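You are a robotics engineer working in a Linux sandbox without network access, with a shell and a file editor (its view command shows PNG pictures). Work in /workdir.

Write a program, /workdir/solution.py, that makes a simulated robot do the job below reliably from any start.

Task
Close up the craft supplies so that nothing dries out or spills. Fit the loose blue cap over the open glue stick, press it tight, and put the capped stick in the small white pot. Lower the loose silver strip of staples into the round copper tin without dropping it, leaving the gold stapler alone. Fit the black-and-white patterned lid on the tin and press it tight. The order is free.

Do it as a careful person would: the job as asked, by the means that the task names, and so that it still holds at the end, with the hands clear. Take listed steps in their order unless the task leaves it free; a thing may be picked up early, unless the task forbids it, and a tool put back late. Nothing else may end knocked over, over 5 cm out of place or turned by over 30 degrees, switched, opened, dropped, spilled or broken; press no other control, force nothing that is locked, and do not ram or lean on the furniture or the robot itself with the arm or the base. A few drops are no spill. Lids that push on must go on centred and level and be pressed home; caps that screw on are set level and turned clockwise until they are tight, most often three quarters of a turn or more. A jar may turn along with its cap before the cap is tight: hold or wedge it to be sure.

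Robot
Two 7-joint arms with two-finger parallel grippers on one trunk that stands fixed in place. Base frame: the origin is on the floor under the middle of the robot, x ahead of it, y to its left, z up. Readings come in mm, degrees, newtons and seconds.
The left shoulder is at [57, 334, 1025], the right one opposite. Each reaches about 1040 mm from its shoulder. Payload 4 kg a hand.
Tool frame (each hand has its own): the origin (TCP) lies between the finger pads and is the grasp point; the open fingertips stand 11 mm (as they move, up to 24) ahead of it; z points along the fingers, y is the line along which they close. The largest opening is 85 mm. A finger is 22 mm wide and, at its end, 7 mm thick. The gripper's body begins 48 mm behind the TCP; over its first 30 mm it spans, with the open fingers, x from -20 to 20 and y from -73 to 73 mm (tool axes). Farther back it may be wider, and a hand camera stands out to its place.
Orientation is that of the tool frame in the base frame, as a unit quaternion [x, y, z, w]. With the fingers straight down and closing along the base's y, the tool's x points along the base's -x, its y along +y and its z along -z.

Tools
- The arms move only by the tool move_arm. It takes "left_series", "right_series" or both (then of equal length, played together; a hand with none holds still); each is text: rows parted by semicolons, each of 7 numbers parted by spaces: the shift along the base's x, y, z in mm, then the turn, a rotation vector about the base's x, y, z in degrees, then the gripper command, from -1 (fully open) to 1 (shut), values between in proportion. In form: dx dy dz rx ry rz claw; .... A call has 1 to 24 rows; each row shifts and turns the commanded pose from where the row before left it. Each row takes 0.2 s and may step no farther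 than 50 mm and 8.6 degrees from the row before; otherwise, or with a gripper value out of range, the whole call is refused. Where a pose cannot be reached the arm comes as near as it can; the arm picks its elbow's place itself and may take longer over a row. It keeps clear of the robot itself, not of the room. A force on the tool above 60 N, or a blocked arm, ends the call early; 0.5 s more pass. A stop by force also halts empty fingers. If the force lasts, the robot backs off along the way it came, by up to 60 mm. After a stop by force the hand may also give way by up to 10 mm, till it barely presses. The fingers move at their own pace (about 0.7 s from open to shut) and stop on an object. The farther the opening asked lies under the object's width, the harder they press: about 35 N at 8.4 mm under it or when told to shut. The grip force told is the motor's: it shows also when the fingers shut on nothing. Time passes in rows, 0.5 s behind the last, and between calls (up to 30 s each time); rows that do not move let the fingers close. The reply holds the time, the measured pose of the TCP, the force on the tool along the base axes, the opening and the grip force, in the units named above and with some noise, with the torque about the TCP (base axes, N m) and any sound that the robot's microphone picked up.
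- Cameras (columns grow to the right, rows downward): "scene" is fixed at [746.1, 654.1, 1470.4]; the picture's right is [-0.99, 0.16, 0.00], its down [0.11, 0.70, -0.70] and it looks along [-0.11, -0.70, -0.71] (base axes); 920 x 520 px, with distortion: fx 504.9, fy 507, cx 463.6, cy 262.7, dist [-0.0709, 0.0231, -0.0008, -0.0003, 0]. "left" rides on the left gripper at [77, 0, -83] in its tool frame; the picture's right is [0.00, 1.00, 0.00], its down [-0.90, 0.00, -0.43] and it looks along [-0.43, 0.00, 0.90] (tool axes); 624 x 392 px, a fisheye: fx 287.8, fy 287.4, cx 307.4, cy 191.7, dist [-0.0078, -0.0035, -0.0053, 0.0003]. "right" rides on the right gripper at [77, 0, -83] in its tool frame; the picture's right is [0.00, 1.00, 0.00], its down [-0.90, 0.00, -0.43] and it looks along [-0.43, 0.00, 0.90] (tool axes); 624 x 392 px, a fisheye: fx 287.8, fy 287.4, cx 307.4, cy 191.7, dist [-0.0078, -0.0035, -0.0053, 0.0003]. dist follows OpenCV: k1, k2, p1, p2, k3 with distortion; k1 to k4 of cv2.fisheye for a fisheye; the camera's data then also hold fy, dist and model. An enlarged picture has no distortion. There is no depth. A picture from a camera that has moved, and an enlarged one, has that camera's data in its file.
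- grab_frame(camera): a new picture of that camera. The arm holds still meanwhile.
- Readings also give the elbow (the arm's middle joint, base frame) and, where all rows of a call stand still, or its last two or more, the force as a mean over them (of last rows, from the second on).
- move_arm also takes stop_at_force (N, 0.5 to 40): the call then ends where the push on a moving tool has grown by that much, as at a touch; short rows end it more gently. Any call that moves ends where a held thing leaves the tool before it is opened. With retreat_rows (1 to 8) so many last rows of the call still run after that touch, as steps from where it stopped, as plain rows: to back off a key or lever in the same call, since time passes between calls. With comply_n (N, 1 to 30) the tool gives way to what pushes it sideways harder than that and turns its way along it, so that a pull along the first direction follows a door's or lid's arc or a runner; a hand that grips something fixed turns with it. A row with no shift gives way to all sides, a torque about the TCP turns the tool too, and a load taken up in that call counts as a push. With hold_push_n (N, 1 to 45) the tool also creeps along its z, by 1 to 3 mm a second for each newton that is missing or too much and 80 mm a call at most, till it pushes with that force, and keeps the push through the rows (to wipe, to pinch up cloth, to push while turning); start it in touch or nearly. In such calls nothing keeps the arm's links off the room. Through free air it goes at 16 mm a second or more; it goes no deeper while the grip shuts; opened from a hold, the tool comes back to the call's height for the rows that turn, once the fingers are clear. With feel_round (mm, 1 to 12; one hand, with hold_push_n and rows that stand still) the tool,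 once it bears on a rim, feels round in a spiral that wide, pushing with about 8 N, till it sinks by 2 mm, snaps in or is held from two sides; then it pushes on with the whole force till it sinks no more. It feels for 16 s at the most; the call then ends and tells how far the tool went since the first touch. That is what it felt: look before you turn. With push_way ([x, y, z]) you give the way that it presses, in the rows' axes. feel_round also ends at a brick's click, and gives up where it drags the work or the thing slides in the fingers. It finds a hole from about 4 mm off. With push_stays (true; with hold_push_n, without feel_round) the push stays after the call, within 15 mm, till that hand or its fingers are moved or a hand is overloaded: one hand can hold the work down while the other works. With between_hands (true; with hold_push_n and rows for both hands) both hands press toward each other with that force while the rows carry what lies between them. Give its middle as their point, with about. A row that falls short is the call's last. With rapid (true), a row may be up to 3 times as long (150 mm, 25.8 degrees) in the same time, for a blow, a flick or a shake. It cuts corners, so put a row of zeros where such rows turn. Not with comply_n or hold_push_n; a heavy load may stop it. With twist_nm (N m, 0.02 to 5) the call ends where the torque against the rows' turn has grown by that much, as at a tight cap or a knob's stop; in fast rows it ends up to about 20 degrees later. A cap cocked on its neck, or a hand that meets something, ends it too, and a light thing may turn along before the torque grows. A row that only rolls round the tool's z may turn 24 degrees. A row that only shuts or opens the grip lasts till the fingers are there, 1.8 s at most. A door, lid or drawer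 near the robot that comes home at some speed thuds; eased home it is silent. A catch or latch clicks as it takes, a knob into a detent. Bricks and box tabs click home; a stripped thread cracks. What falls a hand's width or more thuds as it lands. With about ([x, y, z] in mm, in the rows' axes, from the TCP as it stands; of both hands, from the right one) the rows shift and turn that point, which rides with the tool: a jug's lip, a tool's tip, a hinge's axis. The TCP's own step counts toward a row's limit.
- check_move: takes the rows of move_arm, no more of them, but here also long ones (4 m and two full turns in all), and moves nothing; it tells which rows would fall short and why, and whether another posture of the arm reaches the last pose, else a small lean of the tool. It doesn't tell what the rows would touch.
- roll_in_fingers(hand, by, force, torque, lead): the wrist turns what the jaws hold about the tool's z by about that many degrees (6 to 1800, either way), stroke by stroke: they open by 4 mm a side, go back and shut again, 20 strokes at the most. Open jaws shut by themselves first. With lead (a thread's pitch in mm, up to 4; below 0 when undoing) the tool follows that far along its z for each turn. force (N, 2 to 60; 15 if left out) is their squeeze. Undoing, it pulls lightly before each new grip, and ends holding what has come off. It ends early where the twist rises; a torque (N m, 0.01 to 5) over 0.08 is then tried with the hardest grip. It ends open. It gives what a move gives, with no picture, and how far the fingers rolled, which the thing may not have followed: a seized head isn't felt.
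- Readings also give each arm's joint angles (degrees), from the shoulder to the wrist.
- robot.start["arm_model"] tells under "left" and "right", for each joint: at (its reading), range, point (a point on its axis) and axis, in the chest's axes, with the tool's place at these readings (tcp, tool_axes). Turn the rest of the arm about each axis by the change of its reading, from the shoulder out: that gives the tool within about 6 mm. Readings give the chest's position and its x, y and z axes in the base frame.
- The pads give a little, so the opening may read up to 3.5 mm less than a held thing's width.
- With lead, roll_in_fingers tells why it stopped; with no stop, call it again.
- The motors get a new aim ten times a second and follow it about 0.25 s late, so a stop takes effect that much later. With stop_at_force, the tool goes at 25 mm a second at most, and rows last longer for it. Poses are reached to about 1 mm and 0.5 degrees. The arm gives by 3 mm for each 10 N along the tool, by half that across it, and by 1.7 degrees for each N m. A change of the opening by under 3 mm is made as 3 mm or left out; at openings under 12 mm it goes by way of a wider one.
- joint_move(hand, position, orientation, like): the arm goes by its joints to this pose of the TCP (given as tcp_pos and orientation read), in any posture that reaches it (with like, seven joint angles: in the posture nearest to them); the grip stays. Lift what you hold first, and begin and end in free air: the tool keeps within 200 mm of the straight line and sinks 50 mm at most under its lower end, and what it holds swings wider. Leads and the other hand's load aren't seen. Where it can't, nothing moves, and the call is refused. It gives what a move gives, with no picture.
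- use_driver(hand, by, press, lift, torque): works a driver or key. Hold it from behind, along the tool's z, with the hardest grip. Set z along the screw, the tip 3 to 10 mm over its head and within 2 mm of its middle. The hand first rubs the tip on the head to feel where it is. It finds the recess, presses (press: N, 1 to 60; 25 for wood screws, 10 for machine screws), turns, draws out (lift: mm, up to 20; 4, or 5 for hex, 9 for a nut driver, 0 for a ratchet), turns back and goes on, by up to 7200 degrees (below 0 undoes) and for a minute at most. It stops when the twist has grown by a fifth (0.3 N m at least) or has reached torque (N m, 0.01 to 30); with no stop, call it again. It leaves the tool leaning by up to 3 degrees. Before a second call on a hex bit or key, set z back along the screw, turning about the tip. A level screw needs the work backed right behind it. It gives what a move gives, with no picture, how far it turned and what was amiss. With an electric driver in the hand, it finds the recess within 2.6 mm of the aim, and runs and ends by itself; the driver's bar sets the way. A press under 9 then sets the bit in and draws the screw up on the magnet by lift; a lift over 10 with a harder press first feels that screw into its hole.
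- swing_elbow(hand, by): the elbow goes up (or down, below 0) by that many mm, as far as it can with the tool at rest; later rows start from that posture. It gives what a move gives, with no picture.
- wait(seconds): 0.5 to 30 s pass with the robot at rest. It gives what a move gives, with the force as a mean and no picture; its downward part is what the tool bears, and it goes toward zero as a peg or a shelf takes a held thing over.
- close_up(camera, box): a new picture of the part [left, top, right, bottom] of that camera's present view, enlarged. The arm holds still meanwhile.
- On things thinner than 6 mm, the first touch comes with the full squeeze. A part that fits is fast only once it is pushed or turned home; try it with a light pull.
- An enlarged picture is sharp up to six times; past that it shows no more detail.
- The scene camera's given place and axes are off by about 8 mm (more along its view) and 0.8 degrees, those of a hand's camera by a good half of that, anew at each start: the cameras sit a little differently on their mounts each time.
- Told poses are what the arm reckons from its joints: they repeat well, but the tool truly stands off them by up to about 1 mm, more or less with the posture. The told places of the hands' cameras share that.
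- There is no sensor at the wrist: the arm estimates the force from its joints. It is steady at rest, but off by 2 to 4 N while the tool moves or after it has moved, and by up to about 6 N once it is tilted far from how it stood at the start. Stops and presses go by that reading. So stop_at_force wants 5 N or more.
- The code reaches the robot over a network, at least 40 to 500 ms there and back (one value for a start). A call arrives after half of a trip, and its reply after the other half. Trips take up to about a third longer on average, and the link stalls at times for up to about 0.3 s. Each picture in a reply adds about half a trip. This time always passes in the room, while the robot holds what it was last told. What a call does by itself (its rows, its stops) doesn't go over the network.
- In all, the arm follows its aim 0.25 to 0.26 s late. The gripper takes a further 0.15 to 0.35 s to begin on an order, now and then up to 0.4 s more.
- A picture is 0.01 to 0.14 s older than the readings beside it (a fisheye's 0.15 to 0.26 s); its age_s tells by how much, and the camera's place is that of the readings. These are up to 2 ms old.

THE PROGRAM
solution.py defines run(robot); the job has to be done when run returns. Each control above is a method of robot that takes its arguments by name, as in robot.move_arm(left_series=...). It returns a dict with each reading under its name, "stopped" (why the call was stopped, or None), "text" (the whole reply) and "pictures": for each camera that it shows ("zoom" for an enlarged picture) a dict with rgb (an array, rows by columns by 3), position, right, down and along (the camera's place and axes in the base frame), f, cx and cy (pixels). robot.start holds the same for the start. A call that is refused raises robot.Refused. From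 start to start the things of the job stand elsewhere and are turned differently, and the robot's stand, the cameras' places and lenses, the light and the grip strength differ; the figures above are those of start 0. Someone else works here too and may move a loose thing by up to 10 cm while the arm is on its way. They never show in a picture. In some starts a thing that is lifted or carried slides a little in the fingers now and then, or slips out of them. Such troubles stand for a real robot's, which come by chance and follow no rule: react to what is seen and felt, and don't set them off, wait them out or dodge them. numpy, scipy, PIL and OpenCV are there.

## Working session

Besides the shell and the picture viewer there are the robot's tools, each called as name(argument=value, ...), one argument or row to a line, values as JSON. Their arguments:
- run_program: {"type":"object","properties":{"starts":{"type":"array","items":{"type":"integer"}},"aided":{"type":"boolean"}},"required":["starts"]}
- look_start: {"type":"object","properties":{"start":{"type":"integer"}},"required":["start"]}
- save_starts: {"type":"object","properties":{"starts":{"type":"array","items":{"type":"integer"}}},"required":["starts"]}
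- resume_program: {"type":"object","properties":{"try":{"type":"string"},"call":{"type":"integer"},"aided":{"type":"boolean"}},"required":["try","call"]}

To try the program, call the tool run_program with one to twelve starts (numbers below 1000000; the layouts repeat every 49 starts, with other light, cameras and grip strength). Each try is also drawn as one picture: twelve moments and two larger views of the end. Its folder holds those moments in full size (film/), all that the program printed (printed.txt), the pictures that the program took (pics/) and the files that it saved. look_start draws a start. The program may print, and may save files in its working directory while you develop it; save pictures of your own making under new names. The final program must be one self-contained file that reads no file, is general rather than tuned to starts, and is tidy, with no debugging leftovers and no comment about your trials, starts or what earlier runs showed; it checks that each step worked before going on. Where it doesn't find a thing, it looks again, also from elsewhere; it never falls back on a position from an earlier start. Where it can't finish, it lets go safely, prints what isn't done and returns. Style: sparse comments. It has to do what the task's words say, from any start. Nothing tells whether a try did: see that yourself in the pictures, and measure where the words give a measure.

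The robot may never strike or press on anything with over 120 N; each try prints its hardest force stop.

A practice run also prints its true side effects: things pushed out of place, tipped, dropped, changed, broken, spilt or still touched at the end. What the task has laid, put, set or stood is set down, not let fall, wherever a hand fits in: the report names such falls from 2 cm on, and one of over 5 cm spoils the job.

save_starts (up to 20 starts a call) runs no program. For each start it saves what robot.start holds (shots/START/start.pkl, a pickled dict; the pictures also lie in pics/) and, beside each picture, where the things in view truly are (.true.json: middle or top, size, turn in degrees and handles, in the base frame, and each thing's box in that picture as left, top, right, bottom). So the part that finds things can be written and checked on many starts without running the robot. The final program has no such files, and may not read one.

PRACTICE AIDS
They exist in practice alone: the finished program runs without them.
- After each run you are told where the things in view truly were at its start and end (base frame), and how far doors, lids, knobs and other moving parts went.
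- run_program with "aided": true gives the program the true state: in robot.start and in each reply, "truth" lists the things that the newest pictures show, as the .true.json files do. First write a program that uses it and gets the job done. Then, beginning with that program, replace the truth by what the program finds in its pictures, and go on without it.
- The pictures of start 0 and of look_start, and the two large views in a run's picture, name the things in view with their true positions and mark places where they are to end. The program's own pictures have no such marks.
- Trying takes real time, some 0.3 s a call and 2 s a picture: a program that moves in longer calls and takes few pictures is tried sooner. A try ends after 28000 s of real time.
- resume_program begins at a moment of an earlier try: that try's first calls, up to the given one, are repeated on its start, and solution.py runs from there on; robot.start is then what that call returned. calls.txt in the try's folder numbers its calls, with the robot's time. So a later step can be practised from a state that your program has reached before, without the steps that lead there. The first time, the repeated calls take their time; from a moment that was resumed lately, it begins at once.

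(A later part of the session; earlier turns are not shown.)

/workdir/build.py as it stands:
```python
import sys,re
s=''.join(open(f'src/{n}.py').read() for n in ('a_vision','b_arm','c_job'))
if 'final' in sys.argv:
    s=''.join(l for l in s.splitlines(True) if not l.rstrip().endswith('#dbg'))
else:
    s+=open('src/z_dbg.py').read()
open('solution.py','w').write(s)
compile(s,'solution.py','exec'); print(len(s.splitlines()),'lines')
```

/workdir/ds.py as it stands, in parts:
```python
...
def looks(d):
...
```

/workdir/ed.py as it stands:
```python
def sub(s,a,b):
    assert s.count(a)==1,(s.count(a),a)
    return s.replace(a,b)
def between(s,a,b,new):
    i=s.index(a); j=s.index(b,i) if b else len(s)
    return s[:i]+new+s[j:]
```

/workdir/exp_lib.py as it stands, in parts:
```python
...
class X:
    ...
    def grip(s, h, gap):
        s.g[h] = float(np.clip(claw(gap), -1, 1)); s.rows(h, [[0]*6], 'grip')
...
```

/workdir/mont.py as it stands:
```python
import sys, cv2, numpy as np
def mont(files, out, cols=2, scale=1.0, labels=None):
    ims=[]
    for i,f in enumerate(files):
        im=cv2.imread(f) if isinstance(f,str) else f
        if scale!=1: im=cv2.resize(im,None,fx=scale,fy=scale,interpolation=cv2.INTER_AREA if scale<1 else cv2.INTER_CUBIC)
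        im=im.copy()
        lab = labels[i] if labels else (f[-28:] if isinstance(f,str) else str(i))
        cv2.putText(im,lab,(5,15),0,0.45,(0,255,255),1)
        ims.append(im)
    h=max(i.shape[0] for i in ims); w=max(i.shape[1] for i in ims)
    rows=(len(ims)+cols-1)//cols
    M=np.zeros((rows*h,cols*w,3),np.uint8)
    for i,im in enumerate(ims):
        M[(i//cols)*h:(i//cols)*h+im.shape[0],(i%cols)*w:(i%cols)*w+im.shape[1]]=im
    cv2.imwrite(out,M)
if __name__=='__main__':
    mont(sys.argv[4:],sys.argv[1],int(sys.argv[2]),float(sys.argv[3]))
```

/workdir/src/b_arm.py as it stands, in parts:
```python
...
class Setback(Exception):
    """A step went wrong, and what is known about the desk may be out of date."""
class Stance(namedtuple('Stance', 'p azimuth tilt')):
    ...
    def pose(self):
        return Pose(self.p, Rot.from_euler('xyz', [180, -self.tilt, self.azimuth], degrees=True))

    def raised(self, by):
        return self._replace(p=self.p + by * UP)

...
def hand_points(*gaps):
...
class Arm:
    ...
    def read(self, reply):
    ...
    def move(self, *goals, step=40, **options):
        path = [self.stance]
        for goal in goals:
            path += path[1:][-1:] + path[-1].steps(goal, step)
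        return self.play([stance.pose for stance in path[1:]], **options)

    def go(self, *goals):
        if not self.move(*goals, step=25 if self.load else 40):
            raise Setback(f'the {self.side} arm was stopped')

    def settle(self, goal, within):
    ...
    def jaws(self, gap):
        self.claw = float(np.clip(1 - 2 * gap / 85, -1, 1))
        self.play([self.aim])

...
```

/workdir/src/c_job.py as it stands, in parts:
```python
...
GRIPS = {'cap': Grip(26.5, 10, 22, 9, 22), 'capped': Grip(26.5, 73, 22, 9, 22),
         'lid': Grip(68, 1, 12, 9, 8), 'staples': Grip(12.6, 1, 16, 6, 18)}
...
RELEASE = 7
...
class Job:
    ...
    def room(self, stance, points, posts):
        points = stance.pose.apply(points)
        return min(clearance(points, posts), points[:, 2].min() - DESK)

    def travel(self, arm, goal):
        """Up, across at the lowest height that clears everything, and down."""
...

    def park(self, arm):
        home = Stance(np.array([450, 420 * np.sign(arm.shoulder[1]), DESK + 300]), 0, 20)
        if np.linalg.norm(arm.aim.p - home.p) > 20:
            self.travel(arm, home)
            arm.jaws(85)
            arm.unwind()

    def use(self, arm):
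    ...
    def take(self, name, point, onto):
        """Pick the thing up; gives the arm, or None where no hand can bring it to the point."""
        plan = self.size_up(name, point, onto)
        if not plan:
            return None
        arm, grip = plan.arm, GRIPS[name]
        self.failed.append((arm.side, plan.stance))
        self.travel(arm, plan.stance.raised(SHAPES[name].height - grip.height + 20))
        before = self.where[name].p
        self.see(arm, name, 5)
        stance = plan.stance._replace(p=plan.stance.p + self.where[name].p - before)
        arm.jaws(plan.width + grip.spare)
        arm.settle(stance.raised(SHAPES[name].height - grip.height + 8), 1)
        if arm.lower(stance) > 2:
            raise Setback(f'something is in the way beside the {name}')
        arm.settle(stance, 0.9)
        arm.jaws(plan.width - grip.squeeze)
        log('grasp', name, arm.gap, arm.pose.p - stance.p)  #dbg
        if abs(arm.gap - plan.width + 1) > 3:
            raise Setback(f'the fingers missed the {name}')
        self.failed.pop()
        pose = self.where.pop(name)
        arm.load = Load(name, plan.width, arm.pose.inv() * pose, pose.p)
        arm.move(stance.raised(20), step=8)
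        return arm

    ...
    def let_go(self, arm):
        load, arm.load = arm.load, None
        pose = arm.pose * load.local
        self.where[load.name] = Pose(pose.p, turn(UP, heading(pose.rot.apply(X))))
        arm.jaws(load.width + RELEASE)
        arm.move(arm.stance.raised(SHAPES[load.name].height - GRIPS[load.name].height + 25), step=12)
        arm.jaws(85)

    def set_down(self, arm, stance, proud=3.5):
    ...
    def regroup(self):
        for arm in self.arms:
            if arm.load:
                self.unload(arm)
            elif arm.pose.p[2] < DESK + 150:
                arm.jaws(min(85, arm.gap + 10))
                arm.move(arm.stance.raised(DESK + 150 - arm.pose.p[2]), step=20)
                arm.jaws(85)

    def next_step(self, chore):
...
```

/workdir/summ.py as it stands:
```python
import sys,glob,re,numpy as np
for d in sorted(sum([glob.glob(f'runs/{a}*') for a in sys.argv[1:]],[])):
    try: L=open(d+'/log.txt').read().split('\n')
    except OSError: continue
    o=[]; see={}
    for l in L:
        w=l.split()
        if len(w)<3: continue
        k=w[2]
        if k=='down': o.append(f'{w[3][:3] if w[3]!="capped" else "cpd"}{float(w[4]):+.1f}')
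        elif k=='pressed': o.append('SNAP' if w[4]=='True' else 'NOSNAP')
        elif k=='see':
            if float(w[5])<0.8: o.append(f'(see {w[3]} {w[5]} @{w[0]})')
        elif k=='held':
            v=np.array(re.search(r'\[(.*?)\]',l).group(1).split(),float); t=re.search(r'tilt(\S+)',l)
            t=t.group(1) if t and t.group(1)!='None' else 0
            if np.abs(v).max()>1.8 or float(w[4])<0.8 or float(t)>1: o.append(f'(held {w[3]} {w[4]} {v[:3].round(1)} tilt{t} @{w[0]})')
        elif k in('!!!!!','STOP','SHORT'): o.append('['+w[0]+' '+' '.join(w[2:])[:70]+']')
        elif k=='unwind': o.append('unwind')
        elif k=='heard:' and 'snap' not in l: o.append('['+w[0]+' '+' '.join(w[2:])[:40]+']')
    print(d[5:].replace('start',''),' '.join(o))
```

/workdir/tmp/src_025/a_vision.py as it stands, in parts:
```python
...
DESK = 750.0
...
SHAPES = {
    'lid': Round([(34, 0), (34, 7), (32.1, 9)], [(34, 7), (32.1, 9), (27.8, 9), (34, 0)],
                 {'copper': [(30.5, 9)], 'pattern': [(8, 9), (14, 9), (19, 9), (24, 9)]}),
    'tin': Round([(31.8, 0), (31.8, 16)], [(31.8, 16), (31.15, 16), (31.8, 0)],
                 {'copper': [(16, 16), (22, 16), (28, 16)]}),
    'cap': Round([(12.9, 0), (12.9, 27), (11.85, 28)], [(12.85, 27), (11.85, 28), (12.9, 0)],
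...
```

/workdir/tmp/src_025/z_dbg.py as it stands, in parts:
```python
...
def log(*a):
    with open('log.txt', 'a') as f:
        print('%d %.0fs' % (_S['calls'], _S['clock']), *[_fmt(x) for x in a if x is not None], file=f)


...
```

```bash
cd /workdir && python3 summ.py 028; grep -v "  press \|heard: snap\|spot\|pitch" runs/028_start28/log.txt | sed -n '/stow staples/,$p' | cut -c1-170 | head -60
```

```text
028_11 unwind cap-0.1 SNAP cpd-0.1 (see pot 0.76 @163) sta-0.3 lid-0.8 SNAP
028_12 unwind cap-0.7 SNAP cpd-0.1 sta-0.1 (held lid 0.81 [0.4 2.2 0.1] tilt0 @239) lid-0.0 SNAP
028_18 unwind cap-0.6 SNAP cpd-0.5 sta+0.1 lid+2.4 SNAP
028_22 unwind (see lid 0.79 @55) cap-0.5 SNAP cpd-0.7 sta-0.1 (see lid 0.76 @219) lid-1.6 SNAP
028_23 unwind cap-1.0 SNAP cpd-0.3 sta+0.2 lid+2.9 (see closed 0.71 @252) SNAP
028_24 cap-0.0 SNAP cpd-0.2 (see pot 0.78 @166) sta-0.7 lid+2.7 (see closed 0.64 @244) SNAP
028_25 cap-0.2 SNAP cpd-0.1 sta-0.1 lid-1.2 SNAP
028_26 (see stick 0.79 @100) cap+0.4 SNAP cpd+0.4 sta+0.4 sta-0.3 lid+0.0 SNAP
028_27 unwind cap+0.3 SNAP (held capped 0.90 [-0.1  2.   0.4] tilt1 @175) cpd+0.4 sta+0.1 lid+2.7 SNAP
028_28 cap-0.5 SNAP (see pot 0.77 @150) cpd+0.1 [187 !!!!! the fingers missed the staples] unwind (see staples 0.77 @216) [226 !!!!! the fingers missed the staples] sta+0.1 lid+2.3 SNAP
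028_30 cap-0.7 SNAP cpd-0.6 sta-0.0 lid+2.9 SNAP
028_31 (held cap 0.96 [ 0.1 -1.9 -1.2] tilt0 @103) cap-0.6 SNAP cpd-0.6 sta-0.4 (held lid 0.89 [ 2.4  0.4 -0. ] tilt1 @237) lid+1.8 SNAP
164 220s ===== stow staples
164 220s plan staples left 24.11 <[705. -84. 776.] az-81 t45> 12.60 <[660. 249. 780.] az-8 t45>
173 232s plan staples left 20.53 <[704. -85. 777.] az-80 t40> 12.60 <[661. 250. 781.] az-8 t40>
177 235s see staples left 0.97 [706.91 -93.08 750.  ] err[-0.1 -1.1] tilt0 z[750.0, 756.0]
177 235s plan staples left 23.52 <[705. -82. 776.] az-81 t45> 12.60 <[659. 250. 780.] az-8 t45>
181 240s see staples left 1.00 [706.87 -93.14 750.  ] err[-0.1 -1.1] tilt0 z[750.0, 756.0]
187 248s grasp staples 7.20 [ 0.14 -0.03 -0.07]
187 248s !!!!! the fingers missed the staples
198 266s unwind left [ -84.6   36.2 -105.1  107.7   44.6   66.6  -30.2]
199 272s   -> [-18.    0.3   0.1 109.3  -8.1  51.7  22.2]
205 280s ===== stow staples
205 280s plan staples right 11.60 <[ 692. -134.  777.] az100 t35> 12.60 <[666. 243. 781.] az43 t35>
209 292s review lid 0.38 err[-1.6  6. ] tilt0 z[750.0, 759.0]
212 296s review potted 0.00 err[11.3 37.6] tilt87 z[747.0, 820.0]
212 296s plan staples right 11.66 <[ 694. -134.  777.] az101 t35> 12.60 <[666. 244. 781.] az43 t35>
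216 301s see staples right 0.77 [ 692.64 -126.85  750.  ] err[-0.4 -0.8] tilt0 z[750.0, 756.0]
216 301s plan staples right 11.64 <[ 694. -134.  777.] az100 t35> 12.60 <[666. 244. 781.] az43 t35>
220 305s see staples right 0.92 [ 690.66 -126.78  750.  ] err[-0.3 -0.8] tilt0 z[750.0, 756.0]
226 312s grasp staples 5.60 [-0.15  0.49  0.57]
226 312s !!!!! the fingers missed the staples
245 338s ===== stow staples
245 338s plan staples left 8.42 <[ 626. -120.  778.] az-100 t25> 12.60 <[667. 248. 782.] az-8 t25>
254 360s review potted 0.00 err[49.8  7.6] tilt87 z[739.0, 828.0]
254 360s plan staples left 8.46 <[ 626. -121.  778.] az-100 t25> 12.60 <[667. 249. 782.] az-8 t25>
258 365s see staples left 0.99 [ 625.55 -124.42  750.  ] err[-0.4 -1.4] tilt0 z[750.0, 756.0]
258 365s plan staples left 8.40 <[ 626. -121.  778.] az-100 t25> 12.60 <[667. 249. 782.] az-8 t25>
262 368s see staples left 1.00 [ 625.31 -124.42  750.  ] err[-0.7 -1.4] tilt0 z[750.0, 756.0]
268 376s grasp staples 12.50 [0.77 0.04 0.91]
273 383s see tin left 0.99 [670.57 247.46 750.24] err[-0.4 -1.5] tilt0 z[750.0, 766.0]
277 387s held staples 0.96 [-1.8  -0.44  0.42  0.    0.    0.  ] err[-0.3 -1.3] tilt0 z[782.0, 788.0]
279 389s lined staples [-0.17  0.47 -0.08  0.23  0.15  0.35]
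280 391s down staples 0.12 True [0.83 0.97 0.12 0.23 0.15 0.35]
286 398s see staples left 1.00 [670.66 247.97 754.11] err[-0.3 -1. ] tilt0 z[754.0, 760.0]
288 399s see tin left 0.98 [670.69 247.29 750.22] err[-0.2 -1.7] tilt0 z[750.0, 766.0]
288 399s ===== cover lid
288 399s plan lid left 0.04 <[658.  73. 770.] az-23 t10> 68 <[670. 247. 782.] az-8 t10>
295 406s plan lid left 0.04 <[658.  74. 770.] az-23 t10> 68 <[669. 246. 782.] az-8 t10>
299 409s see lid left 0.90 [659.69  73.62 749.16] err[-0.3 -1.4] tilt0 z[750.0, 759.0]
299 409s plan lid left 0.04 <[659.  74. 770.] az-23 t10> 68 <[669. 246. 782.] az-8 t10>
303 412s see lid left 0.95 [659.44  73.82 749.51] err[-0.4 -1.3] tilt0 z[750.0, 759.0]
309 419s grasp lid 68.80 [0.25 0.22 0.12]
314 424s see tin left 1.00 [670.87 247.39 750.28] err[-0.1 -1.6] tilt0 z[750.0, 766.0]
318 427s held lid 0.92 [-0.2  -0.7   0.27  0.    0.    0.  ] err[-0.9 -1.7] tilt0 z[780.0, 789.0]
319 428s lined lid [ 0.02  0.05 -0.73 -0.09 -0.28 -0.37]
322 434s down lid 2.27 True [-0.36  0.11  2.27  0.04 -0.06 -0.36]
325 438s ===== tighten closed
328 440s see closed left 0.90 [673.05 247.   752.95] err[ 0.6 -1. ] tilt5 z[761.0, 776.0]
332 446s touch closed 1.87 2.30 <[676. 247. 797.] az-8 t20>
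338 452s pressed closed True [-0.61 -0.12 26.37]
```

View /workdir/runs/028_start28/film.png

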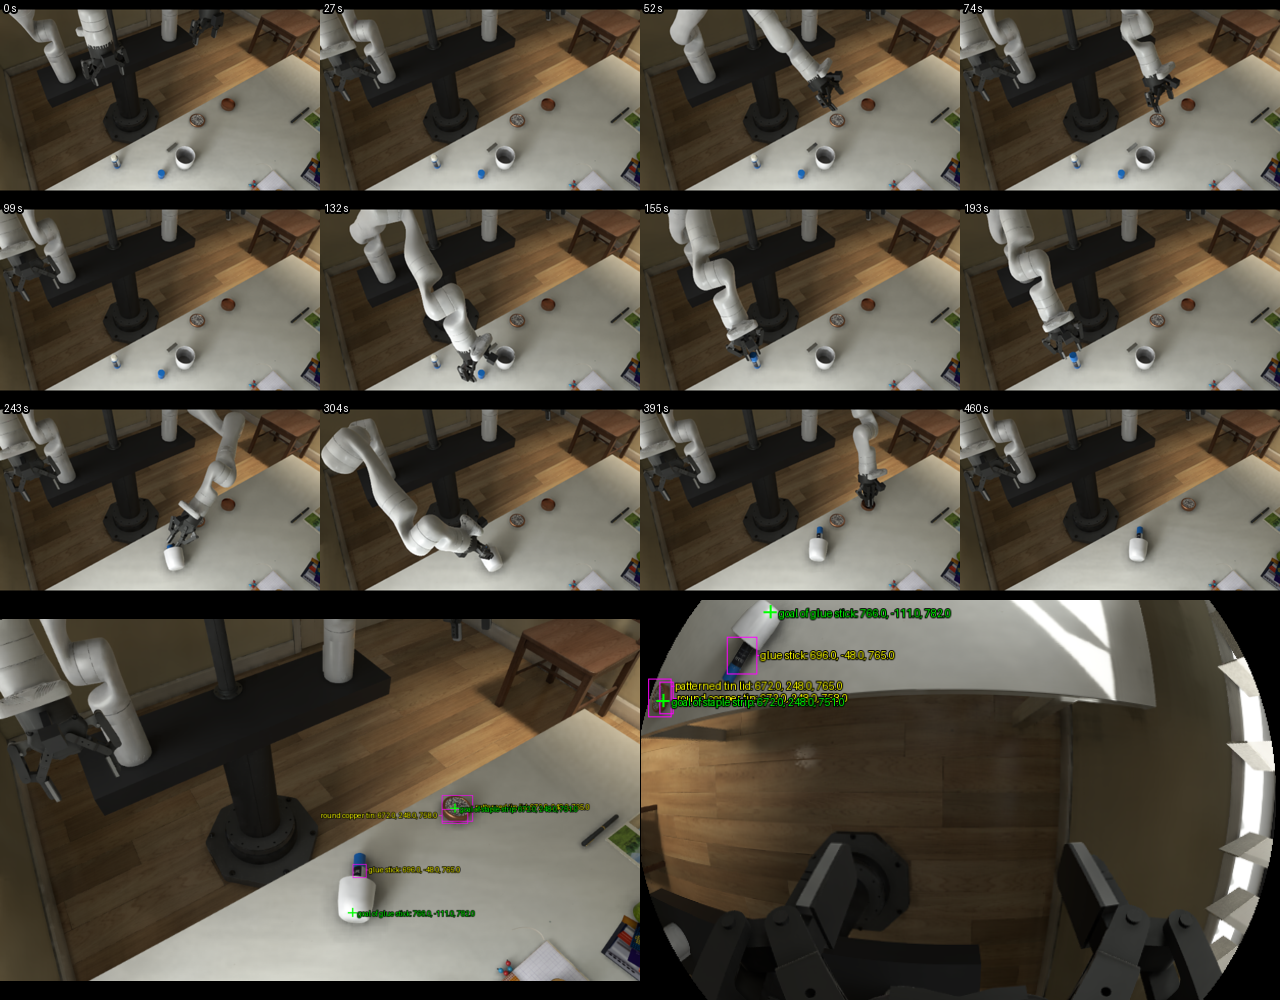

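```bash
cd /workdir && python3 - <<'E'
import pickle
f=open(f'/workdir/runs/028_start28/looks.pkl','rb'); L=[]
while True:
    try: L.append(pickle.load(f))
    except EOFError: break
for l in L:
    if 160<l['call']<215: print(l['call'],[(t['name'],t.get('centre'),t.get('tilt')) for t in l['truth'] if 'pot' in t['name'] or 'cup' in t['name'] or 'staple' in t['name']])
E
awk '$1>=174 && $1<=188' runs/028_start28/trace.txt | cut -c1-230; ls runs/028_start28/pics | tail -40 | head -30; python3 mont.py tmp/m.png 2 0.6 runs/028_start28/v177_staples.jpg runs/028_start28/v181_staples.jpg
```

```text
162 [('white cup', None, None), ('staple strip', [707.0, -92.0, 753.0], 0), ('small white pot', [785.0, -90.0, 785.0], 0)]
164 [('white cup', None, None), ('staple strip', [707.0, -92.0, 753.0], 0), ('small white pot', [785.0, -90.0, 785.0], 0)]
170 [('white cup', None, None), ('staple strip', [707.0, -92.0, 753.0], 0)]
173 [('white cup', None, None), ('staple strip', [707.0, -92.0, 753.0], 0), ('small white pot', [785.0, -90.0, 785.0], 0)]
177 [('white cup', None, None), ('staple strip', [707.0, -92.0, 753.0], 0), ('small white pot', [785.0, -90.0, 785.0], 0)]
181 [('white cup', None, None), ('staple strip', [707.0, -92.0, 753.0], 0), ('small white pot', [783.0, -91.0, 787.0], 5)]
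193 [('white cup', None, None), ('staple strip', [693.0, -126.0, 753.0], 0)]
196 [('white cup', None, None), ('staple strip', [693.0, -126.0, 753.0], 0)]
202 [('white cup', None, None), ('staple strip', [693.0, -126.0, 753.0], 0), ('small white pot', [766.0, -124.0, 783.0], 87)]
205 [('white cup', None, None), ('staple strip', [693.0, -126.0, 753.0], 0), ('small white pot', [766.0, -124.0, 783.0], 87)]
209 [('white cup', None, None), ('staple strip', [693.0, -126.0, 753.0], 0), ('small white pot', [766.0, -124.0, 783.0], 87)]
212 [('white cup', None, None), ('staple strip', [693.0, -126.0, 753.0], 0), ('small white pot', [766.0, -124.0, 783.0], 87)]
175 l 7 [  58.53   41.56 -222.72  -10.58   -7.02  -46.21] [689.1, -1.1, 790.8] [ -0.39 -40.52 -79.56] [0.5, 0.7, 2.2] 85.1 0.0 [-14  89 -86  67  65  52  36]
176 l 0 [0. 0. 0. 0. 0. 0.] [687.9, -1.6, 790.8] [ -0.41 -40.34 -79.48] [0.5, 0.7, 1.7] 85.1 0.1 [-14  89 -85  68  65  51  35]
179 l 11 [ 17.49 -78.32  11.98  -4.93  -0.85  -1.36] [709.7, -79.6, 824.1] [  3.22 -45.81 -82.82] [-2.1, 4.6, 25.5] 85.6 0.1 [ -7  89 -87  60  63  48  38]
180 l 0 [0. 0. 0. 0. 0. 0.] [710.0, -78.9, 823.1] [  3.46 -45.75 -82.74] [-3.1, 5.5, 25.0] 85.1 0.0 [ -7  89 -87  60  63  48  38]
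182 l 1 [0. 0. 0. 0. 0. 0.] [705.6, -81.6, 802.1] [ -0.3  -44.96 -80.57] [-0.1, 1.2, 0.7] 28.8 0.1 [ -6  90 -87  58  62  50  39]
183 l 2 [ -0.04  -0.06 -12.     0.     0.     0.  ] [705.4, -80.8, 790.4] [ -0.32 -45.11 -80.56] [0.6, 2.3, 3.7] 28.8 0.2 [ -6  92 -88  58  64  49  39]
184 l 3 [-0.27 -0.86 -0.9   0.    0.    0.  ] [705.3, -82.3, 790.3] [ -0.32 -45.11 -80.56] [-0.8, 2.2, 3.7] 28.8 0.1 [ -6  92 -88  58  64  49  39]
185 l 3 [  0.    0.  -13.3   0.    0.    0. ] [704.4, -82.6, 775.7] [ -0.42 -45.03 -80.52] [1.6, 1.9, 3.2] 28.8 0.1 [ -6  93 -87  57  64  48  40]
186 l 1 [0. 0. 0. 0. 0. 0.] [705.3, -81.9, 775.9] [ -0.34 -44.93 -80.47] [1.4, 1.3, 3.1] 28.8 0.0 [ -6  93 -87  57  64  48  40]
187 l 1 [0. 0. 0. 0. 0. 0.] [705.2, -81.9, 775.9] [ -0.3  -44.96 -80.57] [1.2, 1.5, 3.0] 7.2 0.1 [ -6  93 -87  57  64  48  40]
188 l 1 [0. 0. 0. 0. 0. 0.] [705.2, -81.9, 776.0] [ -0.3  -44.96 -80.57] [1.4, 1.3, 3.1] 17.3 0.1 [ -6  93 -87  57  64  48  40]
255_zoom.json
255_zoom.png
270_zoom.json
270_zoom.png
273_zoom.json
273_zoom.png
278_zoom.json
278_zoom.png
281_zoom.json
281_zoom.png
288_zoom.json
288_zoom.png
291_zoom.json
291_zoom.png
295_zoom.json
295_zoom.png
299_zoom.json
299_zoom.png
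311_zoom.json
311_zoom.png
315_zoom.json
315_zoom.png
325_zoom.json
325_zoom.png
327_zoom.json
327_zoom.png
331_zoom.json
331_zoom.png
334_zoom.json
334_zoom.png
```

```bash
cd /workdir && python3 - <<'E'
from ed import *
s=open('src/c_job.py').read()
s=sub(s,'''    def park(self, arm):
''','''    def open_up(self, arm, lowest=DESK):
        """Rise until the fingers have room, and open them wide."""
        points, posts, stance = hand_points(0, 30, 60, 85), self.posts(), arm.stance
        while stance.p[2] < lowest or self.room(stance, points, posts) < 12:
            stance = stance.raised(8)
        arm.move(stance, step=12)
        arm.jaws(85)

    def park(self, arm):
''')
s=sub(s,'''        self.travel(arm, plan.stance.raised(SHAPES[name].height - grip.height + 20))
''','''        arm.jaws(plan.width + grip.spare)
        self.travel(arm, plan.stance.raised(SHAPES[name].height - grip.height + 20))
''')
s=sub(s,'''        stance = plan.stance._replace(p=plan.stance.p + self.where[name].p - before)
        arm.jaws(plan.width + grip.spare)
''','''        stance = plan.stance._replace(p=plan.stance.p + self.where[name].p - before)
''')
s=sub(s,'''        arm.move(arm.stance.raised(SHAPES[load.name].height - GRIPS[load.name].height + 25), step=12)
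        arm.jaws(85)
''','''        self.open_up(arm)
''')
s=sub(s,'''        arm.jaws(85)
        self.failed.pop()
''','''        self.open_up(arm)
        self.failed.pop()
''')
s=sub(s,'''                arm.jaws(min(85, arm.gap + 10))
                arm.move(arm.stance.raised(DESK + 150 - arm.pose.p[2]), step=20)
                arm.jaws(85)
''','''                arm.jaws(min(85, arm.gap + RELEASE))
                self.open_up(arm, DESK + 150)
''')
s=sub(s,'''            self.travel(arm, home)
            arm.jaws(85)
''','''            self.travel(arm, home)
''')
open('src/c_job.py','w').write(s)
s=open('src/b_arm.py').read()
s=sub(s,'''        if not self.move(*goals, step=25 if self.load else 40):
            raise Setback(f'the {self.side} arm was stopped')
''','''        """Move through free air."""
        if not self.move(*goals, step=25 if self.load else 40) or np.linalg.norm(self.pose.p - self.aim.p) > 12:
            log('off', self.pose.p - self.aim.p, self.push)  #dbg
            self.aim = self.pose
            raise Setback(f'the {self.side} arm was held up')
''')
open('src/b_arm.py','w').write(s)
E
python3 build.py; python3 - <<'E'
# how far from its aim does the arm stand after free moves?
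import glob,re,numpy as np
for d in sorted(glob.glob('/workdir/runs/02[458]*')):
    prev=None; out=[]
    try: L=open(d+'/trace.txt').read().split('\n')
    except OSError: continue
    rec=[]
    for l in L:
        m=re.match(r'(\d+) (\w) (\d+) \[(.*?)\] \[(.*?)\]',l)
        if m: rec.append((int(m[1]),m[2],int(m[3]),np.array(m[4].split(),float),np.array(m[5].split(','),float)))
    for a,b in zip(rec,rec[1:]):
        if b[2]==0 and a[1]==b[1] and a[2]>0 and b[0]==a[0]+1:
            e=np.linalg.norm(a[4]-b[4])
            if e>4: out.append((a[0],round(e,1)))
    print(d[14:],out)
E
```

```text
1217 lines
024_start15 []
024_start16 []
024_start2 []
024_start4 []
024_start6 []
024_start8 []
025_start10 []
025_start11 []
025_start12 []
025_start13 []
025_start17 []
025_start18 []
025_start19 []
025_start20 []
025_start21 []
025_start22 []
025_start23 []
025_start24 []
028_start11 []
028_start12 []
028_start18 []
028_start22 []
028_start23 []
028_start24 []
028_start25 []
028_start26 []
028_start27 []
028_start28 [(218, np.float64(4.1))]
028_start30 []
028_start31 []
```

```bash
cd /workdir && python3 - <<'E'
import glob,re,numpy as np
for d in sorted(glob.glob('/workdir/runs/02[458]*')):
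    out=[]
    try: L=open(d+'/trace.txt').read().split('\n')
    except OSError: continue
    last={}
    for l in L:
        m=re.match(r'(\d+) (\w) (\d+) \[(.*?)\] \[(.*?)\] \[.*?\] \[(.*?)\]',l)
        if not m: continue
        c,h,n,dl,p,f=int(m[1]),m[2],int(m[3]),np.array(m[4].split(),float),np.array(m[5].split(','),float),np.array(m[6].split(','),float)
        if h in last and n>0 and np.linalg.norm(dl[:3])>60:
            e=p-last[h]-dl[:3]
            if np.linalg.norm(e)>7: out.append((c,e.round().tolist(),f[2]))
        last[h]=p
    if out: print(d[14:],out)
E
```

```text
024_start15 [(151, [0.0, 0.0, 12.0], np.float64(2.3))]
024_start16 [(160, [0.0, 0.0, 12.0], np.float64(2.2))]
024_start2 [(156, [0.0, 0.0, 12.0], np.float64(1.0))]
024_start4 [(162, [0.0, -1.0, 12.0], np.float64(0.8))]
024_start6 [(164, [0.0, -1.0, 12.0], np.float64(0.0))]
024_start8 [(167, [1.0, -0.0, 12.0], np.float64(4.4))]
025_start10 [(161, [0.0, 1.0, 12.0], np.float64(-0.1))]
025_start11 [(168, [0.0, 0.0, 13.0], np.float64(-0.5))]
025_start12 [(163, [-1.0, -0.0, 14.0], np.float64(2.2))]
025_start13 [(165, [0.0, 0.0, 11.0], np.float64(1.5))]
025_start17 [(164, [-0.0, -0.0, 12.0], np.float64(-0.9))]
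025_start18 [(162, [1.0, -1.0, 13.0], np.float64(1.3))]
025_start19 [(159, [1.0, -0.0, 11.0], np.float64(-1.0))]
025_start20 [(167, [0.0, -1.0, 12.0], np.float64(2.1))]
025_start21 [(157, [1.0, 1.0, 13.0], np.float64(0.3))]
025_start22 [(163, [0.0, 0.0, 12.0], np.float64(-0.9))]
025_start23 [(159, [1.0, 1.0, 12.0], np.float64(1.5))]
025_start24 [(162, [0.0, 1.0, 12.0], np.float64(2.0))]
028_start11 [(155, [0.0, 0.0, 12.0], np.float64(0.0))]
028_start12 [(161, [1.0, -0.0, 12.0], np.float64(1.6))]
028_start18 [(156, [1.0, 0.0, 12.0], np.float64(0.6))]
028_start22 [(161, [-1.0, 1.0, 12.0], np.float64(1.2))]
028_start23 [(158, [1.0, 1.0, 13.0], np.float64(2.8))]
028_start24 [(158, [0.0, 0.0, 12.0], np.float64(1.9))]
028_start25 [(161, [1.0, 1.0, 13.0], np.float64(2.6))]
028_start26 [(158, [0.0, 0.0, 13.0], np.float64(1.1))]
028_start27 [(177, [-0.0, 0.0, 12.0], np.float64(-0.1))]
028_start28 [(156, [0.0, 1.0, 14.0], np.float64(0.7)), (179, [4.0, 0.0, 21.0], np.float64(25.5)), (218, [9.0, -6.0, 22.0], np.float64(23.8))]
028_start30 [(163, [0.0, 1.0, 13.0], np.float64(0.8))]
028_start31 [(160, [1.0, -1.0, 12.0], np.float64(0.5))]
```

```bash
cd /workdir && sed -i 's/np.linalg.norm(self.pose.p - self.aim.p) > 12:/np.linalg.norm(self.pose.p - self.aim.p) > 9:/' src/b_arm.py && python3 build.py
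```

```text
1217 lines
```

run_program(
  starts=[28,32,33,34,35,36,37,38,39,40,41,42],
  aided=true,
)

```text
start 28: the program ran to its end; ended at 325 s after 256 calls; force stops 0; side effects: none; picture: runs/029_start28/film.png
truly, at the start (base frame, mm): glue stick middle [656.0, -312.0, 790.0], turned 37.0 degrees; white cup top [785.0, -90.0, 754.0], turned -85.0 degrees; staple strip middle [707.0, -92.0, 753.0], turned 99.0 degrees; copper tin top [671.0, 249.0, 751.0], turned 141.0 degrees; round copper tin middle [671.0, 249.0, 758.0], turned 141.0 degrees; patterned tin lid middle [660.0, 75.0, 754.0], turned -90.0 degrees; glue cap middle [780.0, -190.0, 764.0], turned -90.0 degrees; small white pot middle [785.0, -90.0, 785.0], turned -85.0 degrees
truly, at the end (base frame, mm): glue stick middle [785.0, -89.0, 794.0], turned 54.0 degrees; white cup top [785.0, -90.0, 754.0], turned -85.0 degrees; staple strip middle [671.0, 249.0, 757.0], turned 173.0 degrees; copper tin top [672.0, 249.0, 751.0], turned 141.0 degrees; round copper tin middle [672.0, 249.0, 758.0], turned 141.0 degrees; patterned tin lid middle [672.0, 249.0, 765.0], turned -74.0 degrees
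truly, parts that move: bead page marker turns from -100 (shut) to 100 (open) degrees: 0.4 at the start, 0.4 to 0.4 on the way, 0.4 at the end; bead page marker turns from -100 (shut) to 100 (open) degrees: 0.4 at the start, 0.4 to 0.4 on the way, 0.4 at the end

start 32: the program crashed; ended at 230 s after 166 calls; force stops 0; side effects: none; picture: runs/029_start32/film.png
truly, at the start (base frame, mm): glue stick middle [673.0, -131.0, 790.0], turned 123.0 degrees; white cup top [908.0, -36.0, 754.0], turned 125.0 degrees; staple strip middle [662.0, 151.0, 753.0], turned -82.0 degrees; copper tin top [824.0, 420.0, 751.0], turned 72.0 degrees; round copper tin middle [824.0, 420.0, 758.0], turned 72.0 degrees; patterned tin lid middle [710.0, 251.0, 754.0], turned -90.0 degrees
truly, at the end (base frame, mm): glue stick middle [906.0, -40.0, 794.0], turned 125.0 degrees; white cup top [908.0, -36.0, 754.0], turned 125.0 degrees; staple strip middle [662.0, 151.0, 753.0], turned -82.0 degrees; copper tin top [824.0, 420.0, 751.0], turned 72.0 degrees; round copper tin middle [824.0, 420.0, 758.0], turned 72.0 degrees; glue cap middle [906.0, -40.0, 833.0], turned -78.0 degrees; small white pot middle [908.0, -36.0, 785.0], turned 125.0 degrees; wide script tape roll middle [1025.0, -151.0, 770.0], turned -121.0 degrees; double-sided tape roll middle [988.0, -238.0, 754.0], turned 177.0 degrees; small kraft tape roll middle [1060.0, -124.0, 756.0], turned -168.0 degrees; bead page marker middle [1043.0, 62.0, 755.0], turned to 0.4 degrees (shut -100.0, open 100.0); bead page marker middle [1042.0, 79.0, 755.0], turned to 0.4 degrees (shut -100.0, open 100.0); playground photo middle [1061.0, -208.0, 751.0], its own corners [[999.0, -181.0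, 751.0], [1013.0, -256.0, 751.0], [1123.0, -235.0, 751.0], [1109.0, -160.0, 751.0]], 100% lying open; botanical book page middle [1058.0, -228.0, 750.0], its own corners [[970.0, -191.0, 750.0], [1005.0, -308.0, 750.0], [1147.0, -266.0, 750.0], [1112.0, -148.0, 750.0]], 100% lying open; curl of backing paper middle [1016.0, 162.0, 753.0], its own corners [[1045.0, 172.0, 750.0], [997.0, 135.0, 750.0], [997.0, 135.0, 756.0], [1045.0, 172.0, 756.0]], 77% lying open; black tape roll middle [1119.0, -118.0, 756.0], turned 145.0 degrees
truly, parts that move: bead page marker turns from -100 (shut) to 100 (open) degrees: 0.4 at the start, 0.4 to 0.4 on the way, 0.4 at the end; bead page marker turns from -100 (shut) to 100 (open) degrees: 0.4 at the start, 0.4 to 0.4 on the way, 0.4 at the end; bead page marker turns from -100 (shut) to 100 (open) degrees: 0.4 at the start, 0.4 to 0.4 on the way, 0.4 at the end
Traceback (most recent call last):
  File "solution.py", line 1143, in run
    if not job.work_at(chore):
           ~~~~~~~~~~~^^^^^^^
  File "solution.py", line 1119, in work_at
    step(name)
    ~~~~^^^^^^
  File "solution.py", line 1065, in stow
    arm, onto = self.deliver(name), SEATS[name][0]
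                ~~~~~~~~~~~~^^^^^^
  File "solution.py", line 1000, in deliver
    arm = self.fetch(name)
  File "solution.py", line 987, in fetch
    arm = self.take(name, *self.seat(name))
  File "solution.py", line 860, in take
    plan = self.size_up(name, point, onto)
  File "solution.py", line 839, in size_up
    plan = self.choose(self.arms, name, point, onto)
  File "solution.py", line 805, in choose
    for plan in self.ways_to_take(arm, name, widths):
                ~~~~~~~~~~~~~~~~~^^^^^^^^^^^^^^^^^^^
  File "solution.py", line 785, in ways_to_take
    pose, grip = self.where[name], GRIPS[name]
                 ~~~~~~~~~~^^^^^^
KeyError: 'staples'

start 33: the program ran to its end; ended at 407 s after 273 calls; force stops 0; side effects: none; picture: runs/029_start33/film.png
truly, at the start (base frame, mm): glue stick middle [679.0, -58.0, 790.0], turned 89.0 degrees; white cup top [813.0, 106.0, 754.0], turned 63.0 degrees; staple strip middle [729.0, -18.0, 753.0], turned -132.0 degrees; copper tin top [740.0, 271.0, 751.0], turned 99.0 degrees; round copper tin middle [740.0, 271.0, 758.0], turned 99.0 degrees; patterned tin lid middle [660.0, 82.0, 754.0], turned -90.0 degrees; glue cap middle [780.0, -190.0, 764.0], turned -90.0 degrees
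truly, at the end (base frame, mm): glue stick middle [811.0, 107.0, 794.0], turned 105.0 degrees; white cup top [813.0, 106.0, 754.0], turned 63.0 degrees; copper tin top [741.0, 270.0, 751.0], turned 98.0 degrees; round copper tin middle [741.0, 270.0, 758.0], turned 98.0 degrees; patterned tin lid middle [741.0, 270.0, 765.0], turned -72.0 degrees
truly, parts that move: bead page marker turns from -100 (shut) to 100 (open) degrees: 0.4 at the start, 0.4 to 0.4 on the way, 0.4 at the end; bead page marker turns from -100 (shut) to 100 (open) degrees: 0.4 at the start, 0.4 to 0.4 on the way, 0.4 at the end; squared page turns from 0 (shut) to 180 (open) degrees: 180 at the start, 180 to 180 on the way, 180 at the end; journal front cover turns from 0 (shut) to 180 (open) degrees: 180 at the start, 180 to 180 on the way, 180 at the end

start 34: the program ran to its end; ended at 315 s after 260 calls; force stops 0; side effects: none; picture: runs/029_start34/film.png
truly, at the start (base frame, mm): glue stick middle [735.0, -141.0, 790.0], turned 151.0 degrees; white cup top [751.0, -12.0, 754.0], turned -93.0 degrees; staple strip middle [578.0, 96.0, 753.0], turned -137.0 degrees; copper tin top [699.0, 482.0, 751.0], turned -63.0 degrees; round copper tin middle [699.0, 482.0, 758.0], turned -63.0 degrees; patterned tin lid middle [610.0, 249.0, 754.0], turned -90.0 degrees
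truly, at the end (base frame, mm): glue stick middle [750.0, -13.0, 794.0], turned 160.0 degrees; white cup top [751.0, -12.0, 754.0], turned -93.0 degrees; staple strip middle [699.0, 480.0, 757.0], turned -163.0 degrees; copper tin top [700.0, 481.0, 751.0], turned -61.0 degrees; round copper tin middle [700.0, 481.0, 758.0], turned -61.0 degrees; patterned tin lid middle [700.0, 481.0, 765.0], turned -69.0 degrees
truly, parts that move: bead page marker turns from -100 (shut) to 100 (open) degrees: 0.4 at the start, 0.4 to 0.4 on the way, 0.4 at the end; bead page marker turns from -100 (shut) to 100 (open) degrees: 0.4 at the start, 0.4 to 0.4 on the way, 0.4 at the end; bead page marker turns from -100 (shut) to 100 (open) degrees: 0.4 at the start, 0.4 to 0.4 on the way, 0.4 at the end

start 35: the program ran to its end; ended at 383 s after 289 calls; force stops 0; side effects: none; picture: runs/029_start35/film.png
truly, at the start (base frame, mm): glue stick middle [685.0, -212.0, 790.0], turned -180.0 degrees; white cup top [806.0, -3.0, 754.0], turned -85.0 degrees; staple strip middle [621.0, -64.0, 753.0], turned 67.0 degrees; copper tin top [641.0, 227.0, 751.0], turned -46.0 degrees; round copper tin middle [641.0, 227.0, 758.0], turned -46.0 degrees; patterned tin lid middle [610.0, 133.0, 754.0], turned -90.0 degrees
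truly, at the end (base frame, mm): glue stick middle [806.0, -5.0, 794.0], turned -166.0 degrees; white cup top [806.0, -3.0, 754.0], turned -85.0 degrees; staple strip middle [644.0, 226.0, 757.0], turned 45.0 degrees; copper tin top [645.0, 227.0, 751.0], turned -45.0 degrees; round copper tin middle [645.0, 227.0, 758.0], turned -45.0 degrees; patterned tin lid middle [645.0, 227.0, 765.0], turned -78.0 degrees
truly, parts that move: bead page marker turns from -100 (shut) to 100 (open) degrees: 0.4 at the start, 0.4 to 0.4 on the way, 0.4 at the end; bead page marker turns from -100 (shut) to 100 (open) degrees: 0.4 at the start, 0.4 to 0.4 on the way, 0.4 at the end; bead page marker turns from -100 (shut) to 100 (open) degrees: 0.4 at the start, 0.4 to 0.4 on the way, 0.4 at the end; squared page turns from 0 (shut) to 180 (open) degrees: 180 at the start, 180 to 180 on the way, 180 at the end; journal front cover turns from 0 (shut) to 180 (open) degrees: 180 at the start, 180 to 180 on the way, 180 at the end
the staples is not where it was

start 36: the program ran to its end; ended at 354 s after 290 calls; force stops 0; side effects: none; picture: runs/029_start36/film.png
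truly, at the start (base frame, mm): glue stick middle [640.0, -81.0, 790.0], turned -44.0 degrees; white cup top [801.0, -33.0, 754.0], turned -142.0 degrees; staple strip middle [600.0, 116.0, 753.0], turned 0.0 degrees; copper tin top [789.0, 291.0, 751.0], turned -75.0 degrees; round copper tin middle [789.0, 291.0, 758.0], turned -75.0 degrees; patterned tin lid middle [610.0, 314.0, 754.0], turned -90.0 degrees; glue cap middle [730.0, -190.0, 764.0], turned -90.0 degrees; pen cap middle [849.0, 440.0, 756.0], turned -88.0 degrees
truly, at the end (base frame, mm): glue stick middle [799.0, -34.0, 794.0], turned -45.0 degrees; white cup top [801.0, -33.0, 754.0], turned -142.0 degrees; staple strip middle [790.0, 290.0, 757.0], turned -4.0 degrees; copper tin top [790.0, 290.0, 751.0], turned -76.0 degrees; round copper tin middle [790.0, 290.0, 758.0], turned -76.0 degrees
truly, parts that move: bead page marker turns from -100 (shut) to 100 (open) degrees: 0.4 at the start, 0.4 to 0.4 on the way, 0.4 at the end; bead page marker turns from -100 (shut) to 100 (open) degrees: 0.4 at the start, 0.4 to 0.4 on the way, 0.4 at the end; bead page marker turns from -100 (shut) to 100 (open) degrees: 0.4 at the start, 0.4 to 0.4 on the way, 0.4 at the end; squared page turns from 0 (shut) to 180 (open) degrees: 180 at the start, 180 to 180 on the way, 180 at the end; journal front cover turns from 0 (shut) to 180 (open) degrees: 180 at the start, 180 to 180 on the way, 180 at the end
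the staples is not where it was

start 37: the program ran to its end; ended at 376 s after 266 calls; force stops 0; side effects: none; picture: runs/029_start37/film.png
truly, at the start (base frame, mm): glue stick middle [726.0, -12.0, 790.0], turned -156.0 degrees; white cup top [857.0, 56.0, 754.0], turned -4.0 degrees; staple strip middle [667.0, 3.0, 753.0], turned -8.0 degrees; copper tin top [835.0, 361.0, 751.0], turned -111.0 degrees; round copper tin middle [835.0, 361.0, 758.0], turned -111.0 degrees; patterned tin lid middle [766.0, 140.0, 754.0], turned -90.0 degrees
truly, at the end (base frame, mm): glue stick middle [856.0, 57.0, 794.0], turned -148.0 degrees; white cup top [857.0, 56.0, 754.0], turned -4.0 degrees; staple strip middle [837.0, 360.0, 757.0], turned 3.0 degrees; copper tin top [837.0, 361.0, 751.0], turned -112.0 degrees; round copper tin middle [837.0, 361.0, 758.0], turned -112.0 degrees
truly, parts that move: bead page marker turns from -100 (shut) to 100 (open) degrees: 0.4 at the start, 0.4 to 0.4 on the way, 0.4 at the end; bead page marker turns from -100 (shut) to 100 (open) degrees: 0.4 at the start, 0.4 to 0.4 on the way, 0.4 at the end; bead page marker turns from -100 (shut) to 100 (open) degrees: 0.4 at the start, 0.4 to 0.4 on the way, 0.4 at the end; squared page turns from 0 (shut) to 180 (open) degrees: 180 at the start, 180 to 180 on the way, 180 at the end; journal front cover turns from 0 (shut) to 180 (open) degrees: 180 at the start, 180 to 180 on the way, 180 at the end; checked page turns from 0 (shut) to 180 (open) degrees: -0 at the start, -0 to -0 on the way, -0 at the end

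start 38: the program ran to its end; ended at 585 s after 292 calls; force stops 0; side effects: vane was changed; vane was changed; picture: runs/029_start38/film.png
truly, at the start (base frame, mm): glue stick middle [712.0, 106.0, 790.0], turned 92.0 degrees; white cup top [806.0, 184.0, 754.0], turned -156.0 degrees; staple strip middle [837.0, 298.0, 753.0], turned 108.0 degrees; copper tin top [732.0, 576.0, 751.0], turned 167.0 degrees; round copper tin middle [732.0, 576.0, 758.0], turned 167.0 degrees; patterned tin lid middle [660.0, 354.0, 754.0], turned -90.0 degrees
truly, at the end (base frame, mm): glue stick middle [805.0, 185.0, 794.0], turned 100.0 degrees; white cup top [806.0, 184.0, 754.0], turned -156.0 degrees; staple strip middle [837.0, 298.0, 753.0], turned 108.0 degrees; copper tin top [732.0, 576.0, 751.0], turned 167.0 degrees; round copper tin middle [732.0, 576.0, 758.0], turned 167.0 degrees; patterned tin lid middle [660.0, 354.0, 754.0], turned -90.0 degrees
truly, parts that move: bead page marker turns from -100 (shut) to 100 (open) degrees: 0.4 at the start, 0.4 to 0.4 on the way, 0.4 at the end; bead page marker turns from -100 (shut) to 100 (open) degrees: 0.4 at the start, 0.4 to 0.4 on the way, 0.4 at the end; squared page turns from 0 (shut) to 180 (open) degrees: 180 at the start, 180 to 180 on the way, 180 at the end; journal front cover turns from 0 (shut) to 180 (open) degrees: 180 at the start, 180 to 180 on the way, 180 at the end
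the staples is out of reach
the staples is out of reach
the staples is out of reach
the staples is out of reach
the staples is out of reach
the staples is out of reach
the staples is out of reach
the staples is out of reach
the staples is out of reach
not done: stow staples

start 39: the program ran to its end; ended at 359 s after 263 calls; force stops 0; side effects: none; picture: runs/029_start39/film.png
truly, at the start (base frame, mm): glue stick middle [666.0, 157.0, 790.0], turned -78.0 degrees; white cup top [807.0, 58.0, 754.0], turned -57.0 degrees; staple strip middle [608.0, -6.0, 753.0], turned 31.0 degrees; copper tin top [777.0, 428.0, 751.0], turned 159.0 degrees; round copper tin middle [777.0, 428.0, 758.0], turned 159.0 degrees; patterned tin lid middle [610.0, 322.0, 754.0], turned -90.0 degrees
truly, at the end (base frame, mm): glue stick middle [808.0, 58.0, 794.0], turned -83.0 degrees; white cup top [807.0, 58.0, 754.0], turned -57.0 degrees; staple strip middle [779.0, 428.0, 757.0], turned 9.0 degrees; copper tin top [778.0, 429.0, 751.0], turned 160.0 degrees; round copper tin middle [778.0, 429.0, 758.0], turned 160.0 degrees; patterned tin lid middle [778.0, 429.0, 765.0], turned -81.0 degrees
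truly, parts that move: bead page marker turns from -100 (shut) to 100 (open) degrees: 0.4 at the start, 0.4 to 0.4 on the way, 0.4 at the end; bead page marker turns from -100 (shut) to 100 (open) degrees: 0.4 at the start, 0.4 to 0.4 on the way, 0.4 at the end; bead page marker turns from -100 (shut) to 100 (open) degrees: 0.4 at the start, 0.4 to 0.4 on the way, 0.4 at the end; checked page turns from 0 (shut) to 180 (open) degrees: -0 at the start, -0 to -0 on the way, -0 at the end

start 40: the program ran to its end; ended at 366 s after 262 calls; force stops 0; side effects: none; picture: runs/029_start40/film.png
truly, at the start (base frame, mm): glue stick middle [693.0, 8.0, 790.0], turned 33.0 degrees; white cup top [729.0, 180.0, 754.0], turned 64.0 degrees; staple strip middle [853.0, 17.0, 753.0], turned -151.0 degrees; copper tin top [641.0, 410.0, 751.0], turned 56.0 degrees; round copper tin middle [641.0, 410.0, 758.0], turned 56.0 degrees; patterned tin lid middle [660.0, 291.0, 754.0], turned -90.0 degrees; small white pot middle [729.0, 180.0, 785.0], turned 64.0 degrees; blind vane middle [520.0, -750.0, 1511.0], turned to -19.3 degrees (shut -70.0, open 55.0)
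truly, at the end (base frame, mm): glue stick middle [728.0, 181.0, 794.0], turned 46.0 degrees; white cup top [729.0, 180.0, 754.0], turned 64.0 degrees; copper tin top [643.0, 410.0, 751.0], turned 56.0 degrees; round copper tin middle [643.0, 410.0, 758.0], turned 56.0 degrees; patterned tin lid middle [643.0, 410.0, 765.0], turned -79.0 degrees; glue cap middle [728.0, 181.0, 833.0], turned -63.0 degrees
truly, parts that move: blind vane turns from -70 (shut) to 55 (open) degrees: -19.3 at the start, -19.3 to -19.3 on the way, -19.3 at the end; bead page marker turns from -100 (shut) to 100 (open) degrees: 0.4 at the start, 0.4 to 0.4 on the way, 0.4 at the end; bead page marker turns from -100 (shut) to 100 (open) degrees: 0.4 at the start, 0.4 to 0.4 on the way, 0.4 at the end; bead page marker turns from -100 (shut) to 100 (open) degrees: 0.4 at the start, 0.4 to 0.4 on the way, 0.4 at the end; squared page turns from 0 (shut) to 180 (open) degrees: 180 at the start, 180 to 180 on the way, 180 at the end

start 41: the program ran to its end; ended at 405 s after 288 calls; force stops 0; side effects: none; picture: runs/029_start41/film.png
truly, at the start (base frame, mm): glue stick middle [563.0, 85.0, 790.0], turned -57.0 degrees; white cup top [768.0, 144.0, 754.0], turned -43.0 degrees; staple strip middle [613.0, 128.0, 753.0], turned -101.0 degrees; copper tin top [629.0, 540.0, 751.0], turned 177.0 degrees; round copper tin middle [629.0, 540.0, 758.0], turned 177.0 degrees; patterned tin lid middle [610.0, 325.0, 754.0], turned -90.0 degrees
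truly, at the end (base frame, mm): glue stick middle [768.0, 143.0, 794.0], turned -46.0 degrees; white cup top [768.0, 144.0, 754.0], turned -43.0 degrees; staple strip middle [631.0, 539.0, 757.0], turned -159.0 degrees; copper tin top [631.0, 540.0, 751.0], turned 178.0 degrees; round copper tin middle [631.0, 540.0, 758.0], turned 178.0 degrees; patterned tin lid middle [631.0, 540.0, 765.0], turned -69.0 degrees
truly, parts that move: bead page marker turns from -100 (shut) to 100 (open) degrees: 0.4 at the start, 0.4 to 0.4 on the way, 0.4 at the end; bead page marker turns from -100 (shut) to 100 (open) degrees: 0.4 at the start, 0.4 to 0.4 on the way, 0.4 at the end; squared page turns from 0 (shut) to 180 (open) degrees: 180 at the start, 180 to 180 on the way, 180 at the end; journal front cover turns from 0 (shut) to 180 (open) degrees: 180 at the start, 180 to 180 on the way, 180 at the end; checked page turns from 0 (shut) to 180 (open) degrees: -0 at the start, -0 to -0 on the way, -0 at the end; tea-stained page turns from 0 (shut) to 180 (open) degrees: -0 at the start, -0 to -0 on the way, -0 at the end
the staples is not where it was

start 42: the program ran to its end; ended at 402 s after 294 calls; force stops 0; side effects: none; picture: runs/029_start42/film.png
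truly, at the start (base frame, mm): glue stick middle [675.0, -44.0, 790.0], turned -165.0 degrees; white cup top [840.0, 114.0, 754.0], turned 35.0 degrees; staple strip middle [806.0, 270.0, 753.0], turned -113.0 degrees; copper tin top [670.0, 451.0, 751.0], turned -50.0 degrees; round copper tin middle [670.0, 451.0, 758.0], turned -50.0 degrees; patterned tin lid middle [660.0, 255.0, 754.0], turned -90.0 degrees
truly, at the end (base frame, mm): glue stick middle [839.0, 114.0, 794.0], turned -150.0 degrees; white cup top [840.0, 114.0, 754.0], turned 35.0 degrees; staple strip middle [673.0, 452.0, 757.0], turned -169.0 degrees; copper tin top [672.0, 452.0, 751.0], turned -50.0 degrees; round copper tin middle [672.0, 452.0, 758.0], turned -50.0 degrees; patterned tin lid middle [672.0, 452.0, 765.0], turned -73.0 degrees
truly, parts that move: bead page marker turns from -100 (shut) to 100 (open) degrees: 0.4 at the start, 0.4 to 0.4 on the way, 0.4 at the end; bead page marker turns from -100 (shut) to 100 (open) degrees: 0.4 at the start, 0.4 to 0.4 on the way, 0.4 at the end; bead page marker turns from -100 (shut) to 100 (open) degrees: 0.4 at the start, 0.4 to 0.4 on the way, 0.4 at the end; squared page turns from 0 (shut) to 180 (open) degrees: 180 at the start, 180 to 180 on the way, 180 at the end; journal front cover turns from 0 (shut) to 180 (open) degrees: 180 at the start, 180 to 180 on the way, 180 at the end; checked page turns from 0 (shut) to 180 (open) degrees: -0 at the start, -0 to -0 on the way, -0 at the end; tea-stained page turns from 0 (shut) to 180 (open) degrees: -0 at the start, -0 to -0 on the way, -0 at the end
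```

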